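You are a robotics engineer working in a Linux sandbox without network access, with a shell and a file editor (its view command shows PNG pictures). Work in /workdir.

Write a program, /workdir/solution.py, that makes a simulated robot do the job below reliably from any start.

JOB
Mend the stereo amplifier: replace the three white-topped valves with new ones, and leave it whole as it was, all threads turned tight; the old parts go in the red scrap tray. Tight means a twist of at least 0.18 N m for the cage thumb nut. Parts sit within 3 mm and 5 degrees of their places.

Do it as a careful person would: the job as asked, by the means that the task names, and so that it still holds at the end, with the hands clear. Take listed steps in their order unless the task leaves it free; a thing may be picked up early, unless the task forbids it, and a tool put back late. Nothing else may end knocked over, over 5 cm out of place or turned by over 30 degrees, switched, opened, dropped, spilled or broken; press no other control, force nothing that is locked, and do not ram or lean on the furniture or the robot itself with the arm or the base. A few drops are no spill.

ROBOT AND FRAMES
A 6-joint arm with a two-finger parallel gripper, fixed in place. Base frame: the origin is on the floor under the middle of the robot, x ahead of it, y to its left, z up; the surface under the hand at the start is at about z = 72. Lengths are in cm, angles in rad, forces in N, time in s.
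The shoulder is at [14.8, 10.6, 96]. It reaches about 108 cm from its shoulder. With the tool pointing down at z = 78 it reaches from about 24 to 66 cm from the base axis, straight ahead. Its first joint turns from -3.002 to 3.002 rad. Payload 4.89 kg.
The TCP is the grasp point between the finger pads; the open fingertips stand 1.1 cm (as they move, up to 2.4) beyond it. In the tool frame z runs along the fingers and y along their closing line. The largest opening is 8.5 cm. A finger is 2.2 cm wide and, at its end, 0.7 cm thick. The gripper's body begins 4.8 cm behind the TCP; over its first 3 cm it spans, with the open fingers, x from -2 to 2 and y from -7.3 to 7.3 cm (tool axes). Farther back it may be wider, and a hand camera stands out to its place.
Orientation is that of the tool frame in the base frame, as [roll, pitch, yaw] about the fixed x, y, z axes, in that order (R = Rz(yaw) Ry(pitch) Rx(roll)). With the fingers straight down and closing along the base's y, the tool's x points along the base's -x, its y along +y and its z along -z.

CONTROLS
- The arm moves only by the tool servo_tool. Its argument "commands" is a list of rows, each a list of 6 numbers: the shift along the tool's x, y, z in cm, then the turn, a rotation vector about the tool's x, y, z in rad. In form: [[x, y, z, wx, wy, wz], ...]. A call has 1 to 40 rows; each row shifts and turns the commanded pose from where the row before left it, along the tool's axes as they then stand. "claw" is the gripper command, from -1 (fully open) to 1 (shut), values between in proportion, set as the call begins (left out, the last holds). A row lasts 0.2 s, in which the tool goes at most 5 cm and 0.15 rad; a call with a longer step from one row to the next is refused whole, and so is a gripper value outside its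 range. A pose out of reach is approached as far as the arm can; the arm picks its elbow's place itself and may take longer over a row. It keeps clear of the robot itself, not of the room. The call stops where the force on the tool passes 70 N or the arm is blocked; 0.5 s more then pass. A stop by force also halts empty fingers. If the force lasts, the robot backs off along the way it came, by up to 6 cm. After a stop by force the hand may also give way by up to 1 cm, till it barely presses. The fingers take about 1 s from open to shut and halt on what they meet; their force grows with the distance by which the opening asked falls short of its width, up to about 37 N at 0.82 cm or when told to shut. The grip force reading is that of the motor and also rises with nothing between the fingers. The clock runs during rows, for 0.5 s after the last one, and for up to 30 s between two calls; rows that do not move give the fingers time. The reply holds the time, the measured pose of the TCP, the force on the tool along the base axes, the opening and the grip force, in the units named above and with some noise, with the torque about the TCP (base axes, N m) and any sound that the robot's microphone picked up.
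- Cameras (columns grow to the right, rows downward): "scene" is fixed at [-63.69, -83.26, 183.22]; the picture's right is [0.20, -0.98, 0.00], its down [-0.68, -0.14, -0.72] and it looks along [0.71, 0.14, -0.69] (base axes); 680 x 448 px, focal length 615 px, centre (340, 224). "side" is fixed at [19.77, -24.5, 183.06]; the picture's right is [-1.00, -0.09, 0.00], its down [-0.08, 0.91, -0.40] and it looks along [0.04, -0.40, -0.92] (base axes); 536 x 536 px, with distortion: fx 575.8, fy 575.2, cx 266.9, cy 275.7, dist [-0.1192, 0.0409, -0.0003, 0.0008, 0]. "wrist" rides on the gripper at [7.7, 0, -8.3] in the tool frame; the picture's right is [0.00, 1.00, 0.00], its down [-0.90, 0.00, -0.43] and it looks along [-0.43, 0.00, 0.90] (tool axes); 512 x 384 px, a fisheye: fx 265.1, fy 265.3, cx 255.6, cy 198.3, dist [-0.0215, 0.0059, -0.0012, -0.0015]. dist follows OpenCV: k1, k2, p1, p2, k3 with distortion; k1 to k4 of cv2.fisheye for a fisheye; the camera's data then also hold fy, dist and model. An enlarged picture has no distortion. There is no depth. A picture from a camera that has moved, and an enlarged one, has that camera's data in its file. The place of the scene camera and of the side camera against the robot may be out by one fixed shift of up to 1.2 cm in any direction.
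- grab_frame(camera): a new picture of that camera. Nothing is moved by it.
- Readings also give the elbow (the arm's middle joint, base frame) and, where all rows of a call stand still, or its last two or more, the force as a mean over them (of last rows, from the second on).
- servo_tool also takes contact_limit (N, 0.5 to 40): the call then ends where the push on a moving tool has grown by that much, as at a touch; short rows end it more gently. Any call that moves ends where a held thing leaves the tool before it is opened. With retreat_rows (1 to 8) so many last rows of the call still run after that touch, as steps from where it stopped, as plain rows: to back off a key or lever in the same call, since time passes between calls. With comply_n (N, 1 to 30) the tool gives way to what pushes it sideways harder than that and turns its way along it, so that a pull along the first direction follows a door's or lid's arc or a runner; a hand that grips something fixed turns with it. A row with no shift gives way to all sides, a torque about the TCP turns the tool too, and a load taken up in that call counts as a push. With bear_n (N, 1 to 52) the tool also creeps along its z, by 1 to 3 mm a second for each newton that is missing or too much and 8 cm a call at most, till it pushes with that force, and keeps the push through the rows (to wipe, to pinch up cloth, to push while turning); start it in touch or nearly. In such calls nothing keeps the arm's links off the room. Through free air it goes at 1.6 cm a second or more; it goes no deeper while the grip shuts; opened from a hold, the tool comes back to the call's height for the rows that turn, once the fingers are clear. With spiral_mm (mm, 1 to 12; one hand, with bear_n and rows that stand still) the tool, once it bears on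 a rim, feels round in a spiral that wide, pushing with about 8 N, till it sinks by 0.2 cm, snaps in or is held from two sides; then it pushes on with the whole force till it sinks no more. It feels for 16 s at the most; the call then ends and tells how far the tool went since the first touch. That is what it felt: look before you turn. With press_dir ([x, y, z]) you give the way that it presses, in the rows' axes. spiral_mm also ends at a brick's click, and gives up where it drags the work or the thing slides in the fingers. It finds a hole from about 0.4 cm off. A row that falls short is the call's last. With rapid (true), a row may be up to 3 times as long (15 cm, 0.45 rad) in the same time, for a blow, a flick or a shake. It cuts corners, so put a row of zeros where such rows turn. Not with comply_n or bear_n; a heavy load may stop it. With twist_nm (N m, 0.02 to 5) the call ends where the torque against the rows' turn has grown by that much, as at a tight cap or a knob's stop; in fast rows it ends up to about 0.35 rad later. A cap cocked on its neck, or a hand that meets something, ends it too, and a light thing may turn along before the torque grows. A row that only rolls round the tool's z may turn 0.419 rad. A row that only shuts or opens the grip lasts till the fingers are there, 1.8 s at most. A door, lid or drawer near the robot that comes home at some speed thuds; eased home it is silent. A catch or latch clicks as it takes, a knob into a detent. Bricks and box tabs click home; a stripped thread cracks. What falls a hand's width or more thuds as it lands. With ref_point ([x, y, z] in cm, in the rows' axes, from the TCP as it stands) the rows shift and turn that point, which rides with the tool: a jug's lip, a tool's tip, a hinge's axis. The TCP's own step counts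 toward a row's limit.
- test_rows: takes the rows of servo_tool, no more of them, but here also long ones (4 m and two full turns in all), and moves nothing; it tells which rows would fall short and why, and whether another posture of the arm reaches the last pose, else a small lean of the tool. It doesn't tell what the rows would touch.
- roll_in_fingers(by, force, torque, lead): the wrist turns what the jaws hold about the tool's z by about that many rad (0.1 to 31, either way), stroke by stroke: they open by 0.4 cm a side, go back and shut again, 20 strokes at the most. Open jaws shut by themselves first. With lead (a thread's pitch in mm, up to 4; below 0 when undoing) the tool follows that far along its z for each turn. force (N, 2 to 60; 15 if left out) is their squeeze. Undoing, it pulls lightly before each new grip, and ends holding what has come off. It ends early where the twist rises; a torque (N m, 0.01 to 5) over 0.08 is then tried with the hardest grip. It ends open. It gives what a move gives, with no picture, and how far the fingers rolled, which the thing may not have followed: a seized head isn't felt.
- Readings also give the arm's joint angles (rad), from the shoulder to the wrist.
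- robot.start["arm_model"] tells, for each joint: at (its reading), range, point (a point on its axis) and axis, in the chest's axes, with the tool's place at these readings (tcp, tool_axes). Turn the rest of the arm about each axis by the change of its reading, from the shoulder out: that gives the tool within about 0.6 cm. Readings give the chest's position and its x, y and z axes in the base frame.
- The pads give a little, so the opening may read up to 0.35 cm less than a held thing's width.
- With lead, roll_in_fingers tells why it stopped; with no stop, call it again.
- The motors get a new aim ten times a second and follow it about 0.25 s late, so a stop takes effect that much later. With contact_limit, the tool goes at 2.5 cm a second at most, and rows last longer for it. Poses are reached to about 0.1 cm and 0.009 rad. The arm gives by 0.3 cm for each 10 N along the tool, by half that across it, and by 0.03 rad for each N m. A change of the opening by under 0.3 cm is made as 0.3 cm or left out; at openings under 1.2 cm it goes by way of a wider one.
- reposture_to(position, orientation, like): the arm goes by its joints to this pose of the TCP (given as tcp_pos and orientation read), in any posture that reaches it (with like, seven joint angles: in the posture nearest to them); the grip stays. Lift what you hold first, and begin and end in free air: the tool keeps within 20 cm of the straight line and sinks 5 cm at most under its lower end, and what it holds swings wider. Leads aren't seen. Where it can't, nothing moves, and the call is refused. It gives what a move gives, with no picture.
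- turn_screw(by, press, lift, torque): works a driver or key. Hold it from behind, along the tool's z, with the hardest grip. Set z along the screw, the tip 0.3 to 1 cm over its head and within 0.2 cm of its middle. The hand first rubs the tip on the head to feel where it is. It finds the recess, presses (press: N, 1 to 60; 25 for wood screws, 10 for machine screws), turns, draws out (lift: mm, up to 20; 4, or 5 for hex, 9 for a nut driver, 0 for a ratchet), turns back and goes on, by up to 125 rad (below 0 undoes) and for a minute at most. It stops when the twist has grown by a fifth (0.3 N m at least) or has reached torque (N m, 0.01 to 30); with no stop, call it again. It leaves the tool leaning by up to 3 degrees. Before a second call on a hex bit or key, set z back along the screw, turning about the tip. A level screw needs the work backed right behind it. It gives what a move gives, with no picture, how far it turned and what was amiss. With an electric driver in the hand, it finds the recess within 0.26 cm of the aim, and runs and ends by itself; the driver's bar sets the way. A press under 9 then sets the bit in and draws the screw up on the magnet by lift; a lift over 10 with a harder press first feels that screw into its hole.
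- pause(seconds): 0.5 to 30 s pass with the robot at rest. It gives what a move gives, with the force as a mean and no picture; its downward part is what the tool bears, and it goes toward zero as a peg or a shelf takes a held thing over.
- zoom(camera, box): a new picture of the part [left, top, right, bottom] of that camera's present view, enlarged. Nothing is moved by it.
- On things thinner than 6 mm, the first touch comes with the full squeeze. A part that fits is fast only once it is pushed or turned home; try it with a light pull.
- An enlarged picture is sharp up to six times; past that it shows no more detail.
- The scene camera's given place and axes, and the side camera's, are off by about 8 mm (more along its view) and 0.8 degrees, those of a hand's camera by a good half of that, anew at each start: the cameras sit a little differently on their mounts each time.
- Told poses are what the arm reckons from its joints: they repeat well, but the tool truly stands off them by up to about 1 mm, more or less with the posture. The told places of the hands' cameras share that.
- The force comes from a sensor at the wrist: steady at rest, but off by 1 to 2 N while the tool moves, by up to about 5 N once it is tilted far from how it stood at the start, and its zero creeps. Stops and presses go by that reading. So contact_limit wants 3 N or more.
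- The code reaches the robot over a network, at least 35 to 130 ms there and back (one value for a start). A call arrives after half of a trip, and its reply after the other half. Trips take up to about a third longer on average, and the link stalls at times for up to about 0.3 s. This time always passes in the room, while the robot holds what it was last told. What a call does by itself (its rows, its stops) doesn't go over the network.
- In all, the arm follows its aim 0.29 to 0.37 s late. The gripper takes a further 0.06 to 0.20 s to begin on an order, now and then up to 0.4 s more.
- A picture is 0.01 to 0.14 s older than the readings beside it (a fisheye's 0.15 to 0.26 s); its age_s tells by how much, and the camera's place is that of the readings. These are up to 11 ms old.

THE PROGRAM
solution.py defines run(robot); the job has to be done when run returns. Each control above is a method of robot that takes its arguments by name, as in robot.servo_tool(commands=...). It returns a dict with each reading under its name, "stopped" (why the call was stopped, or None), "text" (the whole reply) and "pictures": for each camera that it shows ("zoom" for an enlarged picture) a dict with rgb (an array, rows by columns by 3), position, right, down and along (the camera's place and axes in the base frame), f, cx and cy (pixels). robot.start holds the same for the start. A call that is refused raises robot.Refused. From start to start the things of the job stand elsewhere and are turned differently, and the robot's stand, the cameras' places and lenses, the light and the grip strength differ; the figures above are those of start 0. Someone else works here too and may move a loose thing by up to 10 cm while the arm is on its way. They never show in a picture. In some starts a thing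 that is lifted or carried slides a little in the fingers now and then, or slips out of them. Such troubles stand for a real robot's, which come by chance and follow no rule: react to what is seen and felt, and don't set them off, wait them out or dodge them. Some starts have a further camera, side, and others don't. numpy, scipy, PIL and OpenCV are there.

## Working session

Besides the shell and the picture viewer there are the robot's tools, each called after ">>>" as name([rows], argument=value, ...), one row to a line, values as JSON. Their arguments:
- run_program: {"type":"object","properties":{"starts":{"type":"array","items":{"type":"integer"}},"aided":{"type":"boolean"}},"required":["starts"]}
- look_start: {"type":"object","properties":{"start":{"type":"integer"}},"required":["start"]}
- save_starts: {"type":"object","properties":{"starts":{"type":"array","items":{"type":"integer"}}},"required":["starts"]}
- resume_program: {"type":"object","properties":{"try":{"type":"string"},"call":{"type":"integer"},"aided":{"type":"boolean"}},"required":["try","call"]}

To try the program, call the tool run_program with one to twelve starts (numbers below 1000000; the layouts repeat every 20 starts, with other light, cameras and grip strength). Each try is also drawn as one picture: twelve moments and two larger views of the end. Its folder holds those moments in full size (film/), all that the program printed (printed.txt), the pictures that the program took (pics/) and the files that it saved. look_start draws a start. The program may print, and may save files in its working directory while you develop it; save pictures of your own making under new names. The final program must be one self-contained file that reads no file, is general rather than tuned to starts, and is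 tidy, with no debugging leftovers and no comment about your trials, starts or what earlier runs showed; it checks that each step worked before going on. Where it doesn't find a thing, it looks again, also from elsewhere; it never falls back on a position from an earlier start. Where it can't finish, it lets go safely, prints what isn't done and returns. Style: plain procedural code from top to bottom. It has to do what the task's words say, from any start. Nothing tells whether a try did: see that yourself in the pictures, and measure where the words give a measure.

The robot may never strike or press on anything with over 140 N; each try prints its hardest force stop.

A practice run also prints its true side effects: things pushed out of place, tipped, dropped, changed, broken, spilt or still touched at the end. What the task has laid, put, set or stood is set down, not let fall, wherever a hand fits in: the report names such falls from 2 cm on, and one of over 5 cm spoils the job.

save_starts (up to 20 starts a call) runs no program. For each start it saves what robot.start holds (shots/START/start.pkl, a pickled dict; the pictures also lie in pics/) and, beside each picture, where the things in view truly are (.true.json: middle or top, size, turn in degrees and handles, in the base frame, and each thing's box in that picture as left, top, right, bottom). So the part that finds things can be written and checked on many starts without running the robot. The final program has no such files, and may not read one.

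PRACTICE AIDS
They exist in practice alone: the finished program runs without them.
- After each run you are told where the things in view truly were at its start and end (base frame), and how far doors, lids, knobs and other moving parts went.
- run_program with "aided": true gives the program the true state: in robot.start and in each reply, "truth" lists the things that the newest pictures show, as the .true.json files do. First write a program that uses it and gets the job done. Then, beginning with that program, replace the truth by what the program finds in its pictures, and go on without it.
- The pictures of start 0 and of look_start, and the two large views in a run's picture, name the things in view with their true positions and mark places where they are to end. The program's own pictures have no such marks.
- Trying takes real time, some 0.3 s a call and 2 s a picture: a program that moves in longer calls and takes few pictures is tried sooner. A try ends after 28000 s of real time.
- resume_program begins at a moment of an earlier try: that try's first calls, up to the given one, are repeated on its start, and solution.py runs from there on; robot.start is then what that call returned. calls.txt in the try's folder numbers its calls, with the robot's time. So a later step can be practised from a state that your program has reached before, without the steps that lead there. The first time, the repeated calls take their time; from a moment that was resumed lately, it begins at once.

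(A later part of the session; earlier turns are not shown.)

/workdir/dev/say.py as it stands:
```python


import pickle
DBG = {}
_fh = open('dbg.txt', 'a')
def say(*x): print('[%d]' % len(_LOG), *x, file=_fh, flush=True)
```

>>> run_program(starts=[57,48,55,41,46,52,42,51,44,45], aided=true)

```text
start 57: the program ran to its end; ended at 481 s after 355 calls; force stops 0; side effects: none; picture: runs/023_start57/film.png
truly, at the start (base frame, cm): valve cage middle [15.6, -53.7, 86.4], turned -135.0 degrees; mirror-topped valve middle [48.1, -37.5, 79.6], turned -135.0 degrees; mirror-topped valve middle [44.2, -41.4, 79.6], turned -135.0 degrees; mirror-topped valve middle [13.9, -55.4, 84.4], turned -135.0 degrees; mirror-topped valve middle [40.3, -45.2, 79.6], turned -135.0 degrees; cage thumb nut middle [23.2, -46.1, 90.6], turned -135.0 degrees; cage thumb nut middle [7.9, -61.4, 90.6], turned -135.0 degrees; white-topped valve middle [20.4, -48.9, 84.4], turned -135.0 degrees; white-topped valve middle [17.2, -52.1, 84.4], turned -135.0 degrees; white-topped valve middle [10.7, -58.6, 84.4], turned -135.0 degrees; scrap top [2.5, -83.1, 75.2], turned -135.0 degrees; stereo amplifier middle [18.0, -56.2, 83.1], turned -135.0 degrees
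truly, at the end (base frame, cm): valve cage middle [15.6, -53.7, 86.4], turned -135.0 degrees; mirror-topped valve middle [48.1, -37.5, 79.6], turned -135.0 degrees; mirror-topped valve middle [44.2, -41.4, 79.6], turned -135.0 degrees; mirror-topped valve middle [13.9, -55.4, 84.4], turned -135.0 degrees; mirror-topped valve middle [40.3, -45.2, 79.6], turned -135.0 degrees; cage thumb nut middle [26.2, -50.1, 80.7], turned 85.0 degrees; cage thumb nut middle [0.3, -58.6, 76.2], turned 73.0 degrees; white-topped valve middle [20.5, -48.9, 84.4], turned -135.0 degrees; white-topped valve middle [17.2, -52.1, 84.4], turned -135.0 degrees; white-topped valve middle [10.7, -58.6, 84.4], turned -135.0 degrees; scrap top [2.5, -83.1, 75.2], turned -135.0 degrees; stereo amplifier middle [18.0, -56.2, 83.1], turned -135.0 degrees; beige repair board middle [17.7, -55.9, 74.0], turned -135.0 degrees; leaflet middle [41.0, -78.7, 85.3], turned -141.0 degrees; red scrap tray middle [2.5, -83.1, 76.5], turned -135.0 degrees
mishap remove_nut (0,) the fingers do not hold the part
mishap remove_nut (0,) the fingers do not hold the part
mishap remove_nut (0,) there is no room for the hand at a nut
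mishap remove_nut (0,) something is in the way of the hand
mishap remove_nut (0,) something is in the way of the hand
FAILED something is in the way of the hand
mishap remove_nut (1,) there is no room for the hand at a nut
mishap remove_nut (1,) there is no room for the hand at a nut
mishap remove_nut (1,) something is in the way of the hand
mishap remove_nut (1,) the fingers do not hold the part
mishap remove_nut (1,) something is in the way of the hand
FAILED something is in the way of the hand

start 48: the program ran to its end; ended at 579 s after 651 calls; force stops 0; side effects: va nut on the floor; picture: runs/023_start48/film.png
truly, at the start (base frame, cm): valve cage middle [36.8, -60.8, 86.4], turned -135.0 degrees; mirror-topped valve middle [69.3, -44.5, 79.6], turned -135.0 degrees; mirror-topped valve middle [65.4, -48.4, 79.6], turned -135.0 degrees; mirror-topped valve middle [35.2, -62.4, 84.4], turned -135.0 degrees; mirror-topped valve middle [61.5, -52.3, 79.6], turned -135.0 degrees; cage thumb nut middle [44.4, -53.2, 90.6], turned -135.0 degrees; cage thumb nut middle [29.1, -68.4, 90.6], turned -135.0 degrees; white-topped valve middle [41.7, -55.9, 84.4], turned -135.0 degrees; white-topped valve middle [38.4, -59.2, 84.4], turned -135.0 degrees; white-topped valve middle [31.9, -65.7, 84.4], turned -135.0 degrees; scrap top [23.7, -90.2, 75.2], turned -135.0 degrees
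truly, at the end (base frame, cm): valve cage middle [36.8, -60.8, 86.4], turned -135.0 degrees; mirror-topped valve middle [69.3, -44.5, 79.6], turned -135.0 degrees; mirror-topped valve middle [65.4, -48.4, 79.6], turned -135.0 degrees; mirror-topped valve middle [35.1, -62.4, 84.4], turned -135.0 degrees; mirror-topped valve middle [61.5, -52.3, 79.6], turned -135.0 degrees; cage thumb nut middle [46.5, -57.8, 81.0], turned 20.0 degrees; cage thumb nut middle [27.7, -276.0, 1.4], turned -71.0 degrees; white-topped valve middle [41.6, -55.9, 84.4], turned -135.0 degrees; white-topped valve middle [38.4, -59.2, 84.4], turned -135.0 degrees; white-topped valve middle [31.9, -65.7, 84.4], turned -135.0 degrees; scrap top [23.7, -90.2, 75.2], turned -135.0 degrees; stereo amplifier middle [39.2, -63.3, 83.1], turned -135.0 degrees; beige repair board middle [38.9, -62.9, 74.0], turned -135.0 degrees; leaflet middle [62.6, -81.5, 85.3], turned -140.0 degrees; red scrap tray middle [23.7, -90.2, 76.5], turned -135.0 degrees
mishap remove_nut (0,) the fingers do not hold the part
mishap remove_nut (0,) the fingers do not hold the part
mishap remove_nut (0,) the fingers do not hold the part
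mishap remove_nut (0,) the fingers do not hold the part
mishap remove_nut (0,) the fingers do not hold the part
FAILED the fingers do not hold the part
mishap remove_nut (1,) there is no room for the hand at a nut
mishap remove_nut (1,) there is no room for the hand at a nut
mishap remove_nut (1,) there is no room for the hand at a nut
mishap remove_nut (1,) there is no room for the hand at a nut
mishap remove_nut (1,) there is no room for the hand at a nut
FAILED there is no room for the hand at a nut

start 55: the program ran to its end; ended at 460 s after 255 calls; force stops 0; side effects: none; picture: runs/023_start55/film.png
truly, at the start (base frame, cm): valve cage middle [60.8, 29.7, 86.4], turned -45.0 degrees; mirror-topped valve middle [44.5, 62.2, 79.6], turned -45.0 degrees; mirror-topped valve middle [48.4, 58.3, 79.6], turned -45.0 degrees; mirror-topped valve middle [62.4, 28.1, 84.4], turned -45.0 degrees; mirror-topped valve middle [52.3, 54.4, 79.6], turned -45.0 degrees; cage thumb nut middle [53.2, 37.3, 90.6], turned -45.0 degrees; cage thumb nut middle [68.4, 22.1, 90.6], turned -45.0 degrees; white-topped valve middle [55.9, 34.6, 84.4], turned -45.0 degrees; white-topped valve middle [59.2, 31.3, 84.4], turned -45.0 degrees; white-topped valve middle [65.7, 24.8, 84.4], turned -45.0 degrees; scrap top [90.2, 16.6, 75.2], turned -45.0 degrees
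truly, at the end (base frame, cm): valve cage middle [60.8, 29.7, 86.4], turned -45.0 degrees; mirror-topped valve middle [44.5, 62.2, 79.6], turned -46.0 degrees; mirror-topped valve middle [48.4, 58.3, 79.6], turned -45.0 degrees; mirror-topped valve middle [62.4, 28.1, 84.4], turned -45.0 degrees; mirror-topped valve middle [52.3, 54.4, 79.6], turned -45.0 degrees; cage thumb nut middle [50.6, 26.6, 75.5], turned 139.0 degrees; cage thumb nut middle [58.3, 18.8, 75.5], turned 27.0 degrees; white-topped valve middle [55.9, 34.6, 84.4], turned -45.0 degrees; white-topped valve middle [59.2, 31.3, 84.4], turned -45.0 degrees; white-topped valve middle [65.7, 24.8, 84.4], turned -45.0 degrees; scrap top [90.2, 16.6, 75.2], turned -45.0 degrees; stereo amplifier middle [63.3, 32.2, 83.1], turned -45.0 degrees; beige repair board middle [62.9, 31.8, 74.0], turned -45.0 degrees; red scrap tray middle [90.2, 16.6, 76.5], turned -45.0 degrees; leaflet middle [81.0, 54.3, 85.3], turned -43.0 degrees
recovered 0
recovered 1

start 41: the program ran to its end; ended at 518 s after 295 calls; force stops 0; side effects: va nut on the floor; picture: runs/023_start41/film.png
truly, at the start (base frame, cm): valve cage middle [29.7, -46.7, 86.4], turned -135.0 degrees; mirror-topped valve middle [62.2, -30.4, 79.6], turned -135.0 degrees; mirror-topped valve middle [58.3, -34.3, 79.6], turned -135.0 degrees; mirror-topped valve middle [28.1, -48.3, 84.4], turned -135.0 degrees; mirror-topped valve middle [54.5, -38.2, 79.6], turned -135.0 degrees; cage thumb nut middle [37.3, -39.0, 90.6], turned -135.0 degrees; cage thumb nut middle [22.1, -54.3, 90.6], turned -135.0 degrees; white-topped valve middle [34.6, -41.8, 84.4], turned -135.0 degrees; white-topped valve middle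 [31.3, -45.0, 84.4], turned -135.0 degrees; white-topped valve middle [24.8, -51.5, 84.4], turned -135.0 degrees; scrap top [16.6, -76.0, 75.2], turned -135.0 degrees; polishing cloth middle [-23.8, -92.3, 74.0], its own corners [[-23.0, -95.4, 72.4], [-22.3, -102.5, 72.2], [-20.8, -89.0, 72.1], [-23.7, -79.7, 72.1]], 22% lying open
truly, at the end (base frame, cm): valve cage middle [29.7, -46.7, 86.4], turned -135.0 degrees; mirror-topped valve middle [62.2, -30.4, 79.6], turned -135.0 degrees; mirror-topped valve middle [58.3, -34.3, 79.6], turned -135.0 degrees; mirror-topped valve middle [28.1, -48.3, 84.4], turned -135.0 degrees; mirror-topped valve middle [54.5, -38.2, 79.6], turned -135.0 degrees; cage thumb nut middle [18.9, -43.5, 75.5], turned 65.0 degrees; cage thumb nut middle [24.2, -51.4, 1.4], turned 29.0 degrees; white-topped valve middle [34.6, -41.8, 84.4], turned -135.0 degrees; white-topped valve middle [31.3, -45.0, 84.4], turned -135.0 degrees; white-topped valve middle [24.8, -51.5, 84.4], turned -135.0 degrees; scrap top [16.6, -76.0, 75.2], turned -135.0 degrees; stereo amplifier middle [32.2, -49.1, 83.1], turned -135.0 degrees; beige repair board middle [31.8, -48.8, 74.0], turned -135.0 degrees; red scrap tray middle [16.6, -76.0, 76.5], turned -135.0 degrees
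truly, parts that move: badge press plunger slides from 0 (shut) to 31 (open) mm: -0 at the start, -0 to -0 on the way, -0 at the end
recovered 0
mishap remove_nut (1,) a part slipped out of the fingers
recovered 1

start 46: the program ran to its end; ended at 574 s after 516 calls; force stops 0; side effects: none; picture: runs/023_start46/film.png
truly, at the start (base frame, cm): valve cage middle [22.6, -46.7, 86.4], turned -135.0 degrees; mirror-topped valve middle [55.2, -30.4, 79.6], turned -135.0 degrees; mirror-topped valve middle [51.3, -34.3, 79.6], turned -135.0 degrees; mirror-topped valve middle [21.0, -48.3, 84.4], turned -135.0 degrees; mirror-topped valve middle [47.4, -38.2, 79.6], turned -135.0 degrees; cage thumb nut middle [30.3, -39.0, 90.6], turned -135.0 degrees; cage thumb nut middle [15.0, -54.3, 90.6], turned -135.0 degrees; white-topped valve middle [27.5, -41.8, 84.4], turned -135.0 degrees; white-topped valve middle [24.3, -45.0, 84.4], turned -135.0 degrees; white-topped valve middle [17.8, -51.5, 84.4], turned -135.0 degrees; scrap top [9.6, -76.0, 75.2], turned -135.0 degrees; stereo amplifier middle [25.1, -49.1, 83.1], turned -135.0 degrees
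truly, at the end (base frame, cm): valve cage middle [22.6, -46.7, 86.4], turned -135.0 degrees; mirror-topped valve middle [55.2, -30.4, 79.6], turned -135.0 degrees; mirror-topped valve middle [51.3, -34.3, 79.6], turned -135.0 degrees; mirror-topped valve middle [21.0, -48.3, 84.4], turned -135.0 degrees; mirror-topped valve middle [47.4, -38.2, 79.6], turned -135.0 degrees; cage thumb nut middle [41.6, -27.3, 75.5], turned -43.0 degrees; cage thumb nut middle [15.1, -52.6, 91.3], turned -6.0 degrees; white-topped valve middle [27.5, -41.8, 84.4], turned -135.0 degrees; white-topped valve middle [24.3, -45.0, 84.4], turned -135.0 degrees; white-topped valve middle [17.8, -51.5, 84.4], turned -135.0 degrees; scrap top [9.6, -76.0, 75.2], turned -135.0 degrees; stereo amplifier middle [25.1, -49.1, 83.1], turned -135.0 degrees; beige repair board middle [24.8, -48.8, 74.0], turned -135.0 degrees; leaflet middle [47.4, -70.8, 85.3], turned -138.0 degrees; red scrap tray middle [9.6, -76.0, 76.5], turned -135.0 degrees
mishap remove_nut (0,) a nut has moved
mishap remove_nut (0,) the fingers do not hold the part
mishap remove_nut (0,) the fingers do not hold the part
mishap remove_nut (0,) the fingers do not hold the part
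mishap remove_nut (0,) the fingers do not hold the part
FAILED the fingers do not hold the part
mishap remove_nut (1,) a nut has moved
mishap remove_nut (1,) a nut has moved
mishap remove_nut (1,) there is no room for the hand at a nut
mishap remove_nut (1,) a nut has moved
mishap remove_nut (1,) something is in the way of the hand
FAILED something is in the way of the hand

start 52: the program crashed; ended at 410 s after 250 calls; force stops 0; side effects: none; picture: runs/023_start52/film.png
truly, at the start (base frame, cm): valve cage middle [19.1, -57.3, 86.4], turned -135.0 degrees; mirror-topped valve middle [51.6, -41.0, 79.6], turned -135.0 degrees; mirror-topped valve middle [47.7, -44.9, 79.6], turned -135.0 degrees; mirror-topped valve middle [17.5, -58.9, 84.4], turned -135.0 degrees; mirror-topped valve middle [43.9, -48.8, 79.6], turned -135.0 degrees; cage thumb nut middle [26.7, -49.6, 90.6], turned -135.0 degrees; cage thumb nut middle [11.5, -64.9, 90.6], turned -135.0 degrees; white-topped valve middle [24.0, -52.4, 84.4], turned -135.0 degrees; white-topped valve middle [20.7, -55.6, 84.4], turned -135.0 degrees; white-topped valve middle [14.2, -62.2, 84.4], turned -135.0 degrees; scrap top [6.0, -86.6, 75.2], turned -135.0 degrees; stereo amplifier middle [21.6, -59.7, 83.1], turned -135.0 degrees
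truly, at the end (base frame, cm): valve cage middle [19.1, -57.3, 86.4], turned -135.0 degrees; mirror-topped valve middle [51.6, -41.0, 79.6], turned -135.0 degrees; mirror-topped valve middle [47.7, -44.9, 79.6], turned -135.0 degrees; mirror-topped valve middle [17.5, -58.9, 84.4], turned -135.0 degrees; mirror-topped valve middle [43.9, -48.8, 79.6], turned -135.0 degrees; cage thumb nut middle [16.3, -46.6, 75.5], turned -154.0 degrees; cage thumb nut middle [1.6, -67.9, 75.5], turned 133.0 degrees; white-topped valve middle [24.0, -52.4, 84.4], turned -135.0 degrees; white-topped valve middle [20.7, -55.6, 84.4], turned -135.0 degrees; white-topped valve middle [14.2, -62.1, 84.4], turned -135.0 degrees; scrap top [6.0, -86.6, 75.2], turned -135.0 degrees; stereo amplifier middle [21.6, -59.7, 83.1], turned -135.0 degrees; beige repair board middle [21.2, -59.4, 74.0], turned -135.0 degrees; red scrap tray middle [6.0, -86.6, 76.5], turned -135.0 degrees; leaflet middle [40.4, -80.6, 85.3], turned -134.0 degrees
^^^^^^^^^^^^^^^^^^^^^^
  File "solution.py", line 1213, in persist
    raise last
  File "solution.py", line 1207, in persist
    let_go(arm, bench)
    ~~~~~~^^^^^^^^^^^^
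  File "solution.py", line 677, in let_go
    rise(arm, (bench['amp'][2] if 'amp' in bench else BENCH_Z) + CARRY_NUT + 2)
    ~~~~^^^^^^^^^^^^^^^^^^^^^^^^^^^^^^^^^^^^^^^^^^^^^^^^^^^^^^^^^^^^^^^^^^^^^^^
  File "solution.py", line 379, in rise
    return z > arm['aim'][2] + 0.2 and go(arm, at_height(arm['aim'], z), **options)
                                       ~~^^^^^^^^^^^^^^^^^^^^^^^^^^^^^^^^^^^^^^^^^^
  File "solution.py", line 352, in go
    if any(servo(arm, rows[i:i + 40], **options) for i in range(0, len(rows), 40)):
       ~~~^^^^^^^^^^^^^^^^^^^^^^^^^^^^^^^^^^^^^^^^^^^^^^^^^^^^^^^^^^^^^^^^^^^^^^^^
  File "solution.py", line 352, in <genexpr>
    if any(servo(arm, rows[i:i + 40], **options) for i in range(0, len(rows), 40)):
           ~~~~~^^^^^^^^^^^^^^^^^^^^^^^^^^^^^^^^
  File "solution.py", line 338, in servo
    raise Mishap('a place is out of reach')
RuntimeError: a place is out of reach

During handling of the above exception, another exception occurred:

Traceback (most recent call last):
  File "solution.py", line 1305, in run
    _run(_Proxy(robot))
    ~~~~^^^^^^^^^^^^^^^
  File "solution.py", line 1273, in run
    let_go(arm, bench)
    ~~~~~~^^^^^^^^^^^^
  File "solution.py", line 677, in let_go
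    rise(arm, (bench['amp'][2] if 'amp' in bench else BENCH_Z) + CARRY_NUT + 2)
    ~~~~^^^^^^^^^^^^^^^^^^^^^^^^^^^^^^^^^^^^^^^^^^^^^^^^^^^^^^^^^^^^^^^^^^^^^^^
  File "solution.py", line 379, in rise
    return z > arm['aim'][2] + 0.2 and go(arm, at_height(arm['aim'], z), **options)
                                       ~~^^^^^^^^^^^^^^^^^^^^^^^^^^^^^^^^^^^^^^^^^^
  File "solution.py", line 352, in go
    if any(servo(arm, rows[i:i + 40], **options) for i in range(0, len(rows), 40)):
       ~~~^^^^^^^^^^^^^^^^^^^^^^^^^^^^^^^^^^^^^^^^^^^^^^^^^^^^^^^^^^^^^^^^^^^^^^^^
  File "solution.py", line 352, in <genexpr>
    if any(servo(arm, rows[i:i + 40], **options) for i in range(0, len(rows), 40)):
           ~~~~~^^^^^^^^^^^^^^^^^^^^^^^^^^^^^^^^
  File "solution.py", line 338, in servo
    raise Mishap('a place is out of reach')
RuntimeError: a place is out of reach

start 42: the program ran to its end; ended at 435 s after 262 calls; force stops 0; side effects: none; picture: runs/023_start42/film.png
truly, at the start (base frame, cm): valve cage middle [26.2, -64.3, 86.4], turned -135.0 degrees; mirror-topped valve middle [58.7, -48.1, 79.6], turned -135.0 degrees; mirror-topped valve middle [54.8, -52.0, 79.6], turned -135.0 degrees; mirror-topped valve middle [24.5, -66.0, 84.4], turned -135.0 degrees; mirror-topped valve middle [50.9, -55.9, 79.6], turned -135.0 degrees; cage thumb nut middle [33.8, -56.7, 90.6], turned -135.0 degrees; cage thumb nut middle [18.5, -72.0, 90.6], turned -135.0 degrees; white-topped valve middle [31.1, -59.5, 84.4], turned -135.0 degrees; white-topped valve middle [27.8, -62.7, 84.4], turned -135.0 degrees; white-topped valve middle [21.3, -69.2, 84.4], turned -135.0 degrees; scrap top [13.1, -93.7, 75.2], turned -135.0 degrees
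truly, at the end (base frame, cm): valve cage middle [26.2, -64.3, 86.4], turned -135.0 degrees; mirror-topped valve middle [58.7, -48.1, 79.6], turned -135.0 degrees; mirror-topped valve middle [54.8, -52.0, 79.6], turned -135.0 degrees; mirror-topped valve middle [24.6, -66.0, 84.4], turned -135.0 degrees; mirror-topped valve middle [50.9, -55.9, 79.6], turned -135.0 degrees; cage thumb nut middle [23.0, -54.2, 75.5], turned 30.0 degrees; cage thumb nut middle [22.4, -75.0, 80.7], turned 115.0 degrees; white-topped valve middle [31.1, -59.5, 84.4], turned -135.0 degrees; white-topped valve middle [27.8, -62.7, 84.4], turned -135.0 degrees; white-topped valve middle [21.3, -69.2, 84.4], turned -135.0 degrees; scrap top [13.1, -93.7, 75.2], turned -135.0 degrees; stereo amplifier middle [28.7, -66.8, 83.1], turned -135.0 degrees; beige repair board middle [28.3, -66.5, 74.0], turned -135.0 degrees; leaflet middle [52.2, -86.4, 85.3], turned -127.0 degrees; red scrap tray middle [13.1, -93.7, 76.5], turned -135.0 degrees
recovered 0
mishap remove_nut (1,) there is no room for the hand at a nut
mishap remove_nut (1,) there is no room for the hand at a nut
mishap remove_nut (1,) there is no room for the hand at a nut
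mishap remove_nut (1,) there is no room for the hand at a nut
mishap remove_nut (1,) there is no room for the hand at a nut
FAILED there is no room for the hand at a nut

start 51: the program ran to its end; ended at 457 s after 246 calls; force stops 0; side effects: none; picture: runs/023_start51/film.png
truly, at the start (base frame, cm): valve cage middle [26.2, -50.2, 86.4], turned -135.0 degrees; mirror-topped valve middle [58.7, -33.9, 79.6], turned -135.0 degrees; mirror-topped valve middle [54.8, -37.8, 79.6], turned -135.0 degrees; mirror-topped valve middle [24.5, -51.8, 84.4], turned -135.0 degrees; mirror-topped valve middle [50.9, -41.7, 79.6], turned -135.0 degrees; cage thumb nut middle [33.8, -42.6, 90.6], turned -135.0 degrees; cage thumb nut middle [18.5, -57.8, 90.6], turned -135.0 degrees; white-topped valve middle [31.1, -45.3, 84.4], turned -135.0 degrees; white-topped valve middle [27.8, -48.6, 84.4], turned -135.0 degrees; white-topped valve middle [21.3, -55.1, 84.4], turned -135.0 degrees; scrap top [13.1, -79.5, 75.2], turned -135.0 degrees; blue lead plug middle [71.9, -22.8, 72.7], turned 137.0 degrees
truly, at the end (base frame, cm): valve cage middle [26.2, -50.2, 86.4], turned -135.0 degrees; mirror-topped valve middle [58.7, -33.9, 79.6], turned -135.0 degrees; mirror-topped valve middle [54.8, -37.8, 79.6], turned -135.0 degrees; mirror-topped valve middle [24.5, -51.8, 84.4], turned -135.0 degrees; mirror-topped valve middle [50.9, -41.7, 79.6], turned -135.0 degrees; cage thumb nut middle [22.9, -39.9, 75.5], turned 8.0 degrees; cage thumb nut middle [15.5, -47.4, 75.5], turned 13.0 degrees; white-topped valve middle [31.0, -45.3, 84.4], turned -135.0 degrees; white-topped valve middle [27.8, -48.6, 84.4], turned -135.0 degrees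; white-topped valve middle [21.3, -55.1, 84.4], turned -135.0 degrees; scrap top [13.1, -79.5, 75.2], turned -135.0 degrees; stereo amplifier middle [28.6, -52.7, 83.1], turned -135.0 degrees; beige repair board middle [28.3, -52.3, 74.0], turned -135.0 degrees; red scrap tray middle [13.1, -79.5, 76.5], turned -135.0 degrees
recovered 0
recovered 1

start 44: the program ran to its end; ended at 421 s after 268 calls; force stops 0; side effects: va nut on the floor; picture: runs/023_start44/film.png
truly, at the start (base frame, cm): valve cage middle [33.2, -57.3, 86.4], turned -135.0 degrees; mirror-topped valve middle [65.8, -41.0, 79.6], turned -135.0 degrees; mirror-topped valve middle [61.9, -44.9, 79.6], turned -135.0 degrees; mirror-topped valve middle [31.6, -58.9, 84.4], turned -135.0 degrees; mirror-topped valve middle [58.0, -48.8, 79.6], turned -135.0 degrees; cage thumb nut middle [40.9, -49.6, 90.6], turned -135.0 degrees; cage thumb nut middle [25.6, -64.9, 90.6], turned -135.0 degrees; white-topped valve middle [38.1, -52.4, 84.4], turned -135.0 degrees; white-topped valve middle [34.9, -55.6, 84.4], turned -135.0 degrees; white-topped valve middle [28.4, -62.1, 84.4], turned -135.0 degrees; scrap top [20.2, -86.6, 75.2], turned -135.0 degrees
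truly, at the end (base frame, cm): valve cage middle [33.3, -57.3, 86.4], turned -135.0 degrees; mirror-topped valve middle [65.8, -41.0, 79.6], turned -135.0 degrees; mirror-topped valve middle [61.9, -44.9, 79.6], turned -135.0 degrees; mirror-topped valve middle [31.6, -58.9, 84.4], turned -135.0 degrees; mirror-topped valve middle [58.0, -48.8, 79.6], turned -135.0 degrees; cage thumb nut middle [30.5, -46.6, 75.5], turned 7.0 degrees; cage thumb nut middle [2.5, -42.2, 0.7], turned -20.0 degrees; white-topped valve middle [38.1, -52.4, 84.4], turned -135.0 degrees; white-topped valve middle [34.9, -55.6, 84.4], turned -135.0 degrees; white-topped valve middle [28.4, -62.1, 84.4], turned -135.0 degrees; scrap top [20.2, -86.6, 75.2], turned -135.0 degrees; stereo amplifier middle [35.7, -59.7, 83.1], turned -135.0 degrees; beige repair board middle [35.4, -59.4, 74.0], turned -135.0 degrees; leaflet middle [58.2, -79.7, 85.3], turned -142.0 degrees; red scrap tray middle [20.2, -86.6, 76.5], turned -135.0 degrees
recovered 0
mishap remove_nut (1,) something is in the way of the hand
mishap remove_nut (1,) there is no room for the hand at a nut
mishap remove_nut (1,) a nut has moved
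mishap remove_nut (1,) a nut has moved
mishap remove_nut (1,) something is in the way of the hand
FAILED something is in the way of the hand

start 45: the program ran to its end; ended at 456 s after 267 calls; force stops 0; side effects: none; picture: runs/023_start45/film.png
truly, at the start (base frame, cm): valve cage middle [22.6, -60.8, 86.4], turned -135.0 degrees; mirror-topped valve middle [55.2, -44.5, 79.6], turned -135.0 degrees; mirror-topped valve middle [51.3, -48.4, 79.6], turned -135.0 degrees; mirror-topped valve middle [21.0, -62.4, 84.4], turned -135.0 degrees; mirror-topped valve middle [47.4, -52.3, 79.6], turned -135.0 degrees; cage thumb nut middle [30.3, -53.2, 90.6], turned -135.0 degrees; cage thumb nut middle [15.0, -68.4, 90.6], turned -135.0 degrees; white-topped valve middle [27.5, -55.9, 84.4], turned -135.0 degrees; white-topped valve middle [24.3, -59.2, 84.4], turned -135.0 degrees; white-topped valve middle [17.7, -65.7, 84.4], turned -135.0 degrees; scrap top [9.5, -90.2, 75.2], turned -135.0 degrees; stereo amplifier middle [25.1, -63.3, 83.1], turned -135.0 degrees; beige repair board middle [24.7, -62.9, 74.0], turned -135.0 degrees
truly, at the end (base frame, cm): valve cage middle [22.6, -60.8, 86.4], turned -135.0 degrees; mirror-topped valve middle [55.2, -44.5, 79.6], turned -135.0 degrees; mirror-topped valve middle [51.3, -48.4, 79.6], turned -135.0 degrees; mirror-topped valve middle [21.0, -62.4, 84.4], turned -135.0 degrees; mirror-topped valve middle [47.4, -52.3, 79.6], turned -135.0 degrees; cage thumb nut middle [19.9, -50.1, 75.5], turned 60.0 degrees; cage thumb nut middle [17.8, -73.0, 80.7], turned 19.0 degrees; white-topped valve middle [27.5, -55.9, 84.4], turned -135.0 degrees; white-topped valve middle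 [24.3, -59.2, 84.4], turned -135.0 degrees; white-topped valve middle [17.8, -65.7, 84.4], turned -135.0 degrees; scrap top [9.5, -90.2, 75.2], turned -135.0 degrees; stereo amplifier middle [25.1, -63.3, 83.1], turned -135.0 degrees; beige repair board middle [24.8, -62.9, 74.0], turned -135.0 degrees; leaflet middle [47.3, -83.4, 85.3], turned -130.0 degrees; red scrap tray middle [9.5, -90.2, 76.5], turned -135.0 degrees
recovered 0
mishap remove_nut (1,) there is no room for the hand at a nut
mishap remove_nut (1,) there is no room for the hand at a nut
mishap remove_nut (1,) there is no room for the hand at a nut
mishap remove_nut (1,) there is no room for the hand at a nut
mishap remove_nut (1,) there is no room for the hand at a nut
FAILED there is no room for the hand at a nut
```

```bash
cd /workdir && cat dev/build.sh && wc -l src/*.py && ls runs | tail -20
```

```text
#!/bin/bash
# build.sh dev [extra files] | final
cd /workdir
if [ "$1" = final ]; then cat src/[a-z]_*.py | grep -v '#D$' > solution.py
else shift; cat src/[a-z]_*.py dev/say.py "$@" dev/proxy.py > solution.py; fi
python3 -m py_compile solution.py && python3 -m pyflakes solution.py 2>/dev/null; wc -l solution.py
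   61 src/a_head.py
  205 src/b_vision.py
  227 src/c_motion.py
  749 src/d_job.py
 1242 total
022_start41
022_start42
022_start44
022_start45
022_start46
022_start48
022_start51
022_start52
022_start55
022_start57
023_start41
023_start42
023_start44
023_start45
023_start46
023_start48
023_start51
023_start52
023_start55
023_start57
```

```bash
cd /workdir && cat src/a_head.py src/b_vision.py
```

```text
"""Replaces the white-topped valves of the stereo amplifier and closes it again.

Lengths are in cm. The pose of a thing is (x, y, z, yaw) of the middle of its underside. The
amplifier's own origin lies midway between its two studs, x along the valves, y to the back.
"""
import cv2
import numpy as np
from scipy.optimize import least_squares
from scipy.spatial.transform import Rotation

Mishap = RuntimeError
UP = np.array([0.0, 0.0, 1.0])
STILL = [0.0] * 6
BENCH_Z = 72 + 2.8  # top of the repair board, until it has been felt

# The amplifier and its parts; heights are above the board.
STUD_X = (-10.8, 10.8)
SOCKET_X = (-6.9, -2.3, 2.3, 6.9)
HOLDER_X = (-5.5, 0.0, 5.5)
DECK, SOCKET_TOP, NUT_SEAT, STUD_TOP = 5.2, 5.4, 16.5, 16.6
CAGE_PLATE, CAGE_TOP = 9.9, 12.8
NUT_HEIGHT, NUT_WIDTH, HANDLE_WIDTH = 1.4, 2.75, 1.4
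VALVE_LENGTH, VALVE_WIDTH, VALVE_IN_SOCKET, VALVE_IN_HOLDER = 8.5, 3.1, 5.3, 0.5
TRAY_FLOOR, TRAY_RIM, TRAY_LANES = 0.4, 3.5, (4.7, 0.0, -4.7)
LEDGES = (0, -2.8, DECK, 11.2, DECK + CAGE_PLATE)  # where a dropped nut may come to rest
THREAD, RISE = 12 * np.pi, 0.1 / (2 * np.pi)  # the turn that takes a nut off, and its rise for each radian
TIGHT = 0.18
WHITE_TOP = 4.2  # the least area that the top of a lying valve shows from above

# The hand. Heights of the tool are above the board, or above the top of the part that it grips.
SURVEY, CARRY_CAGE, CARRY_VALVE, CARRY_NUT = 40.0, 32.2, 28.2, 22.5
NUT_GRIP, CAGE_GRIP, VALVE_GRIP, SHUT_TIPS = 1.1, -0.2, -1.7, 2.37
WRIST_END, STROKE = 2.85, 5.7
# The fingers, the body and the camera as balls: x, y, z in the tool frame, and radius.
HAND = np.array([(0, side * y, z, radius) for side in (-1, 1) for y, z, radius in
                 ((2.3, 0.8, 1.1), (2.9, -1.2, 1.3), (4.3, -3, 1.8), (5.3, -5, 2.2), (2, -5.5, 2.4), (5.3, -7.5, 2.2))]
                + [(0, 0, z, 6) for z in (-11, -14.5, -18, -22, -26)] + [(8.5, 0, -8.5, 3)])

# Shapes as boxes: x from, x to, y from, y to, z from, z to, colour.
BEIGE, CREAM, BLACK, MESH = (170, 160, 138), (195, 187, 150), (48, 47, 50), (72, 68, 58)
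WALNUT, CHERRY, PINE, RED, SMOKE = (98, 62, 42), (142, 92, 62), (185, 145, 85), (175, 45, 42), (60, 55, 50)
AMPLIFIER = [(-13.6, 13.6, -4.4, 12.3, 0, DECK, CREAM),
             (-14.5, -13.6, -4.5, 12.5, 0, 5.4, WALNUT), (13.6, 14.5, -4.5, 12.5, 0, 5.4, WALNUT),
             *[(x - 3.2, x + 3.2, 6.2, 11.2, DECK, 11.2, BLACK) for x in (-8, 0, 8)]]
CAGE = [(-12.2, 12.2, -3.4, 3.4, 0, 9.8, MESH), (-12.2, 12.2, -1.3, 1.3, 9.8, CAGE_PLATE, BLACK),
        (-3.5, 3.5, -0.7, 0.7, 11.4, CAGE_TOP, CHERRY)]
CONTROLS = [(-9.9, -9.3, -6, -4.4, 1.8, 3.3, None), (8.4, 10.8, -5.7, -4.4, 1.5, 3.9, None)]
NUT = [(-1.4, 1.4, -1.4, 1.4, 0, NUT_HEIGHT, None)]
CLOSED_AMPLIFIER = AMPLIFIER + [(*box[:4], box[4] + DECK, box[5] + DECK, box[6]) for box in CAGE]
HOLDER = [(-8.2, 8.2, -2.7, 2.7, 0, 1.2, PINE), *[(x - 1.2, x + 1.2, -1.2, 1.2, 1.2, 8.6, SMOKE) for x in HOLDER_X]]
TRAY = [(-8.2, 8.2, -5.7, 5.7, 0, TRAY_FLOOR, RED),
        *[(-8.6, 8.6, y - .2, y + .2, 0, TRAY_RIM, RED) for y in (-5.9, 5.9)],
        *[(x - .2, x + .2, -5.7, 5.7, 0, TRAY_RIM, RED) for x in (-8.4, 8.4)]]

# Round features as circles: radius, and height above the point that is sought.
WHEEL_RINGS, BOSS_RINGS, BORE_RINGS = [(1.4, 0)], [(0.75, 0)], [(0.33, 0)]
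NUT_RINGS = WHEEL_RINGS + BORE_RINGS
OVERTURNED_RINGS = [(1.4, -0.6)] + BOSS_RINGS + BORE_RINGS
HOLE_RINGS = [(0.51, 0)]
SOCKET_RINGS = [(1.74, 0), (0.97, 0)]
VALVE_RINGS = [(1.5, -1.6), (1.2, -0.9)]


# ---------------------------------------------------------------- pictures

def turned(yaw):
    return Rotation.from_euler('z', yaw).as_matrix()


def at(pose, x, y, z):
    """The point (x, y, z) of a thing, in the base frame."""
    return pose[:3] + turned(pose[3]) @ np.array([x, y, z], float)


def within(pose, points):
    """Base-frame points in a thing's own frame."""
    return (points - pose[:3]) @ turned(pose[3])


def view_of(picture, mount=np.zeros(6)):
    """A picture with its camera's place; mount corrects that by a turn and a shift in the camera's axes."""
    axes = np.array([picture['right'], picture['down'], picture['along']], float).T
    return dict(picture, eye=picture['position'] + axes @ mount[3:],
                axes=axes @ Rotation.from_rotvec(mount[:3]).as_matrix())


def pixels(view, points):
    x, y, z = np.moveaxis((points - view['eye']) @ view['axes'], -1, 0)
    k = view.get('dist')
    if view.get('model') == 'fisheye':
        radius = np.hypot(x, y) + 1e-9
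        angle = np.arctan2(radius, z)
        scale = angle * np.polyval([*k[::-1], 1], angle ** 2) / radius
    else:
        scale = 1 / np.maximum(z, 1e-3)
        if k is not None:
            square = np.minimum((x * x + y * y) * scale ** 2, 1)
            scale = scale * (1 + k[0] * square + k[1] * square ** 2)
    return view['f'] * x * scale + view['cx'], view.get('fy', view['f']) * y * scale + view['cy']


def sample(view, image, points, border=cv2.BORDER_REPLICATE):
    """The image's values at a two-dimensional array of points."""
    u, v = pixels(view, points)
    return cv2.remap(image, u.astype(np.float32), v.astype(np.float32), cv2.INTER_LINEAR, borderMode=border)


def level_grid(centre, half, step, axes=np.eye(3)):
    ticks = np.arange(-round(half / step), round(half / step) + 1) * step
    x, y = np.meshgrid(ticks, ticks)
    return centre + x[..., None] * axes[:, 0] + y[..., None] * axes[:, 1]


def softened(view, image, point, blur):
    """The image blurred by so many cm at that point."""
    return cv2.GaussianBlur(image, (0, 0), max(blur * view['f'] / np.linalg.norm(point - view['eye']), 0.5))


def tones(rgb):
    """Brightness and two hues, on scales where light and colour cast only add a constant."""
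    r, g, b = np.moveaxis(np.log(np.asarray(rgb, np.float32) + 12), -1, 0)
    return np.stack([(r + g + b) / 3, 1.5 * (r - g), 1.5 * (g - b)], -1)


# ---------------------------------------------------------------- finding shapes

def skin(shape, spacing):
    """Points on a shape and on the board round it, with their tones."""
    low, high = np.min([box[0:4:2] for box in shape], 0) - 3, np.max([box[1:4:2] for box in shape], 0) + 3
    points, colours = [], []
    for box in [(low[0], high[0], low[1], high[1], 0, 0, BEIGE)] + [box for box in shape if box[6]]:
        ends = np.reshape(box[:6], (3, 2))
        ticks = [np.linspace(a, b, 2 * int(np.ceil((b - a) / spacing)) + 1)[1::2] for a, b in ends]
        for axis, side in ((0, 0), (0, 1), (1, 0), (1, 1), (2, 1)):
            if axis == 2 or ends[2, 1] - ends[2, 0] > 1:
                face = [[ends[axis, side] + 0.02 * (side - 0.5)] if i == axis else ticks[i] for i in range(3)]
                points += np.stack(np.meshgrid(*face), -1).reshape(-1, 3).tolist()
                colours += [np.multiply(box[6], 1 if axis == 2 else 0.75)] * (len(points) - len(colours))
    return np.array(points), tones(colours)


def unhidden(shape, points, eye):
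    """Which points are not covered by the shape itself, seen from eye."""
    ends = np.array([box[:6] for box in shape], float).reshape(-1, 3, 2)
    cuts = (ends[None] - points[:, None, :, None]) / (eye - points + 1e-9)[:, None, :, None]
    enter, leave = cuts.min(3).max(2), cuts.max(3).min(2)
    return ~((enter < leave) & (leave > 0)).any(1)


def likeness(view, image, points, wanted, poses):
    """For each pose, the share of the shape's pattern that the picture shows there."""
    cos, sin = np.cos(poses[:, 3:]), np.sin(poses[:, 3:])
    x, y, z = points.T
    placed = np.stack([cos * x - sin * y + poses[:, :1], sin * x + cos * y + poses[:, 1:2], z + poses[:, 2:3]], -1)
    seen = sample(view, image, placed, cv2.BORDER_CONSTANT)
    seen = seen - seen.mean(1, keepdims=True)
    wanted = wanted - wanted.mean(0)
    power = (wanted ** 2).sum()
    return np.einsum('ijk,jk->i', seen, wanted) / np.sqrt(power * np.maximum((seen ** 2).sum((1, 2)), power / 4))


def refine_shape(view, image, shape, surface, pose):
    points, wanted = surface
    moves = np.stack(np.meshgrid([0, -1, 1], [0, -1, 1], [0], [0, -0.08, 0.08]), -1).reshape(-1, 4)
    for step in (1.5, 0.7, 0.3, 0.12):
        shown = unhidden(shape, points, within(pose, view['eye']))
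        soft = softened(view, image, pose[:3], 0.15 + step / 2)
        for _ in range(6):
            scores = likeness(view, soft, points[shown], wanted[shown], pose + step * moves)
            pose = pose + step * moves[scores.argmax()]
            if scores.argmax() == 0:
                break
    return scores.max(), pose


def find_shape(view, shape, centre, reach, yaws=np.arange(-np.pi, np.pi, np.pi / 12)):
    """Score and pose of the best match of a shape that stands within reach of centre."""
    image = tones(view['rgb'])
    soft = softened(view, image, centre, 1.2)
    places = level_grid(centre, reach, 2.5).reshape(-1, 3)
    places = places[np.linalg.norm(places - centre, axis=1) <= reach]
    points, wanted = skin(shape, 2.5)
    guesses = []
    for yaw in yaws:
        shown = unhidden(shape, points, within(np.r_[centre, yaw], view['eye']))
        poses = np.c_[places, np.full(len(places), yaw)]
        scores = likeness(view, soft, points[shown], wanted[shown], poses)
        guesses.append((scores.max(), poses[scores.argmax()]))
    guesses.sort(key=lambda guess: -guess[0])
    surface = skin(shape, 0.8)
    return max((refine_shape(view, image, shape, surface, pose) for _, pose in guesses[:6]), key=lambda fit: fit[0])


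# ---------------------------------------------------------------- finding circles

def ring_map(view, image, centre, reach, step, ring, axes):
    """For each place round centre, the share of a circle's outline that shows as an edge."""
    radius, height = ring
    margin = int(radius / step) + 4
    grid = level_grid(centre + height * axes[:, 2], (round(reach / step) + margin) * step, step, axes)
    level = sample(view, image, grid)
    dx, dy = (cv2.Sobel(level, cv2.CV_32F, *order) / 8 for order in ((1, 0), (0, 1)))
    power = (dx * dx + dy * dy).sum(-1) + 0.02 ** 2
    x, y = np.meshgrid(*[np.arange(-margin, margin + 1)] * 2)
    band = np.exp(-0.5 * (np.hypot(x, y) - radius / step) ** 2)
    twice = 2 * np.arctan2(y, x)
    share = sum(cv2.filter2D(edge.sum(-1) / power, -1, band * wave / band.sum())
                for edge, wave in ((dx * dx - dy * dy, np.cos(twice)), (2 * dx * dy, np.sin(twice))))
    return share[margin:-margin, margin:-margin]


def ring_edge(view, image, centre, ring, axes, span):
    """The points of the sharpest edge near a circle, relative to its centre in its plane."""
    radius, height = ring
    angles = np.linspace(0, 2 * np.pi, 72, endpoint=False)
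    spokes = np.c_[np.cos(angles), np.sin(angles)]
    radii = radius + np.linspace(-span, span, 25)
    profile = sample(view, image, centre + height * axes[:, 2] + radii[:, None] * (spokes @ axes[:, :2].T)[:, None])
    slope = np.linalg.norm(profile[:, 4:] - profile[:, :-4], axis=-1)
    peak = slope.argmax(1)
    good = (peak > 0) & (peak < slope.shape[1] - 1) & (slope.max(1) > 0.02)
    return (radii[2:-2][peak, None] * spokes)[good]


def find_rings(view, rings, guess, reach, heights=(0,), axes=np.eye(3)):
    """Score and centre of the best set of coaxial circles near guess, trying these changes of height."""
    step = max(0.03, reach / 120, np.linalg.norm(guess - view['eye']) / view['f'])
    image = softened(view, np.log(view['rgb'].astype(np.float32) + 25), guess, 0.6 * step)
    score, centre = -1, guess
    for height in heights:
        ray = guess - view['eye']
        middle = guess + ray * height / (ray @ axes[:, 2])
        share = np.mean([ring_map(view, image, middle, reach, step, ring, axes) for ring in rings], 0)
        if share.max() > score:
            score, centre = share.max(), level_grid(middle, reach, step, axes).reshape(-1, 3)[share.argmax()]
    for span in (0.04 + 2 * step, 0.03 + step):
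        edges = [ring_edge(view, image, centre, ring, axes, span) for ring in rings]
        if sum(map(len, edges)) < 20:
            return 0, centre
        fit = least_squares(lambda c: np.concatenate([np.linalg.norm(edge - c[:2], axis=1) - radius
                                                      for edge, radius in zip(edges, c[2:])]),
                            [0, 0, *[ring[0] for ring in rings]], loss='cauchy', f_scale=0.015)
        centre = centre + axes[:, :2] @ fit.x[:2]
        rings = [(radius, ring[1]) for radius, ring in zip(fit.x[2:], rings)]
    DBG['rings'] = [round(r[0], 3) for r in rings]  #D
    return score, centre


def fit_mount(sightings, points, height=None):
    """The wrist camera's mount and the points that agree best with its (picture, index, point seen) sightings."""
    rays = [(view['eye'], view['axes'], np.array([view['right'], view['down'], view['along']]).T, view['position'],
             index, seen) for view, index, seen in sightings]

    def errors(guess):
        turn, found = Rotation.from_rotvec(guess[:3]).as_matrix(), guess[6:].reshape(-1, 3)
        misses = []
        for eye, axes, told, position, index, seen in rays:
            ray = told @ turn @ axes.T @ (seen - eye)
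            misses += list(np.cross(found[index] - position - told @ guess[3:6], ray / np.linalg.norm(ray)) / 0.015)
        level = found[:, 2] - (found[:, 2].mean() if height is None else height)
        return np.r_[misses, guess[:3] / 0.012, guess[3:6] / 0.5, level / 0.04]

    fit = least_squares(errors, np.r_[np.zeros(6), np.ravel(points)], x_scale=np.r_[[0.01] * 3, [0.3] * (3 + np.size(points))])
    fit = least_squares(errors, fit.x, loss='soft_l1', f_scale=2.0, x_scale='jac')
    miss = np.linalg.norm(fit.fun[:3 * len(rays)].reshape(-1, 3), axis=1) * 0.015
    return fit.x[:6], fit.x[6:].reshape(-1, 3), miss
```

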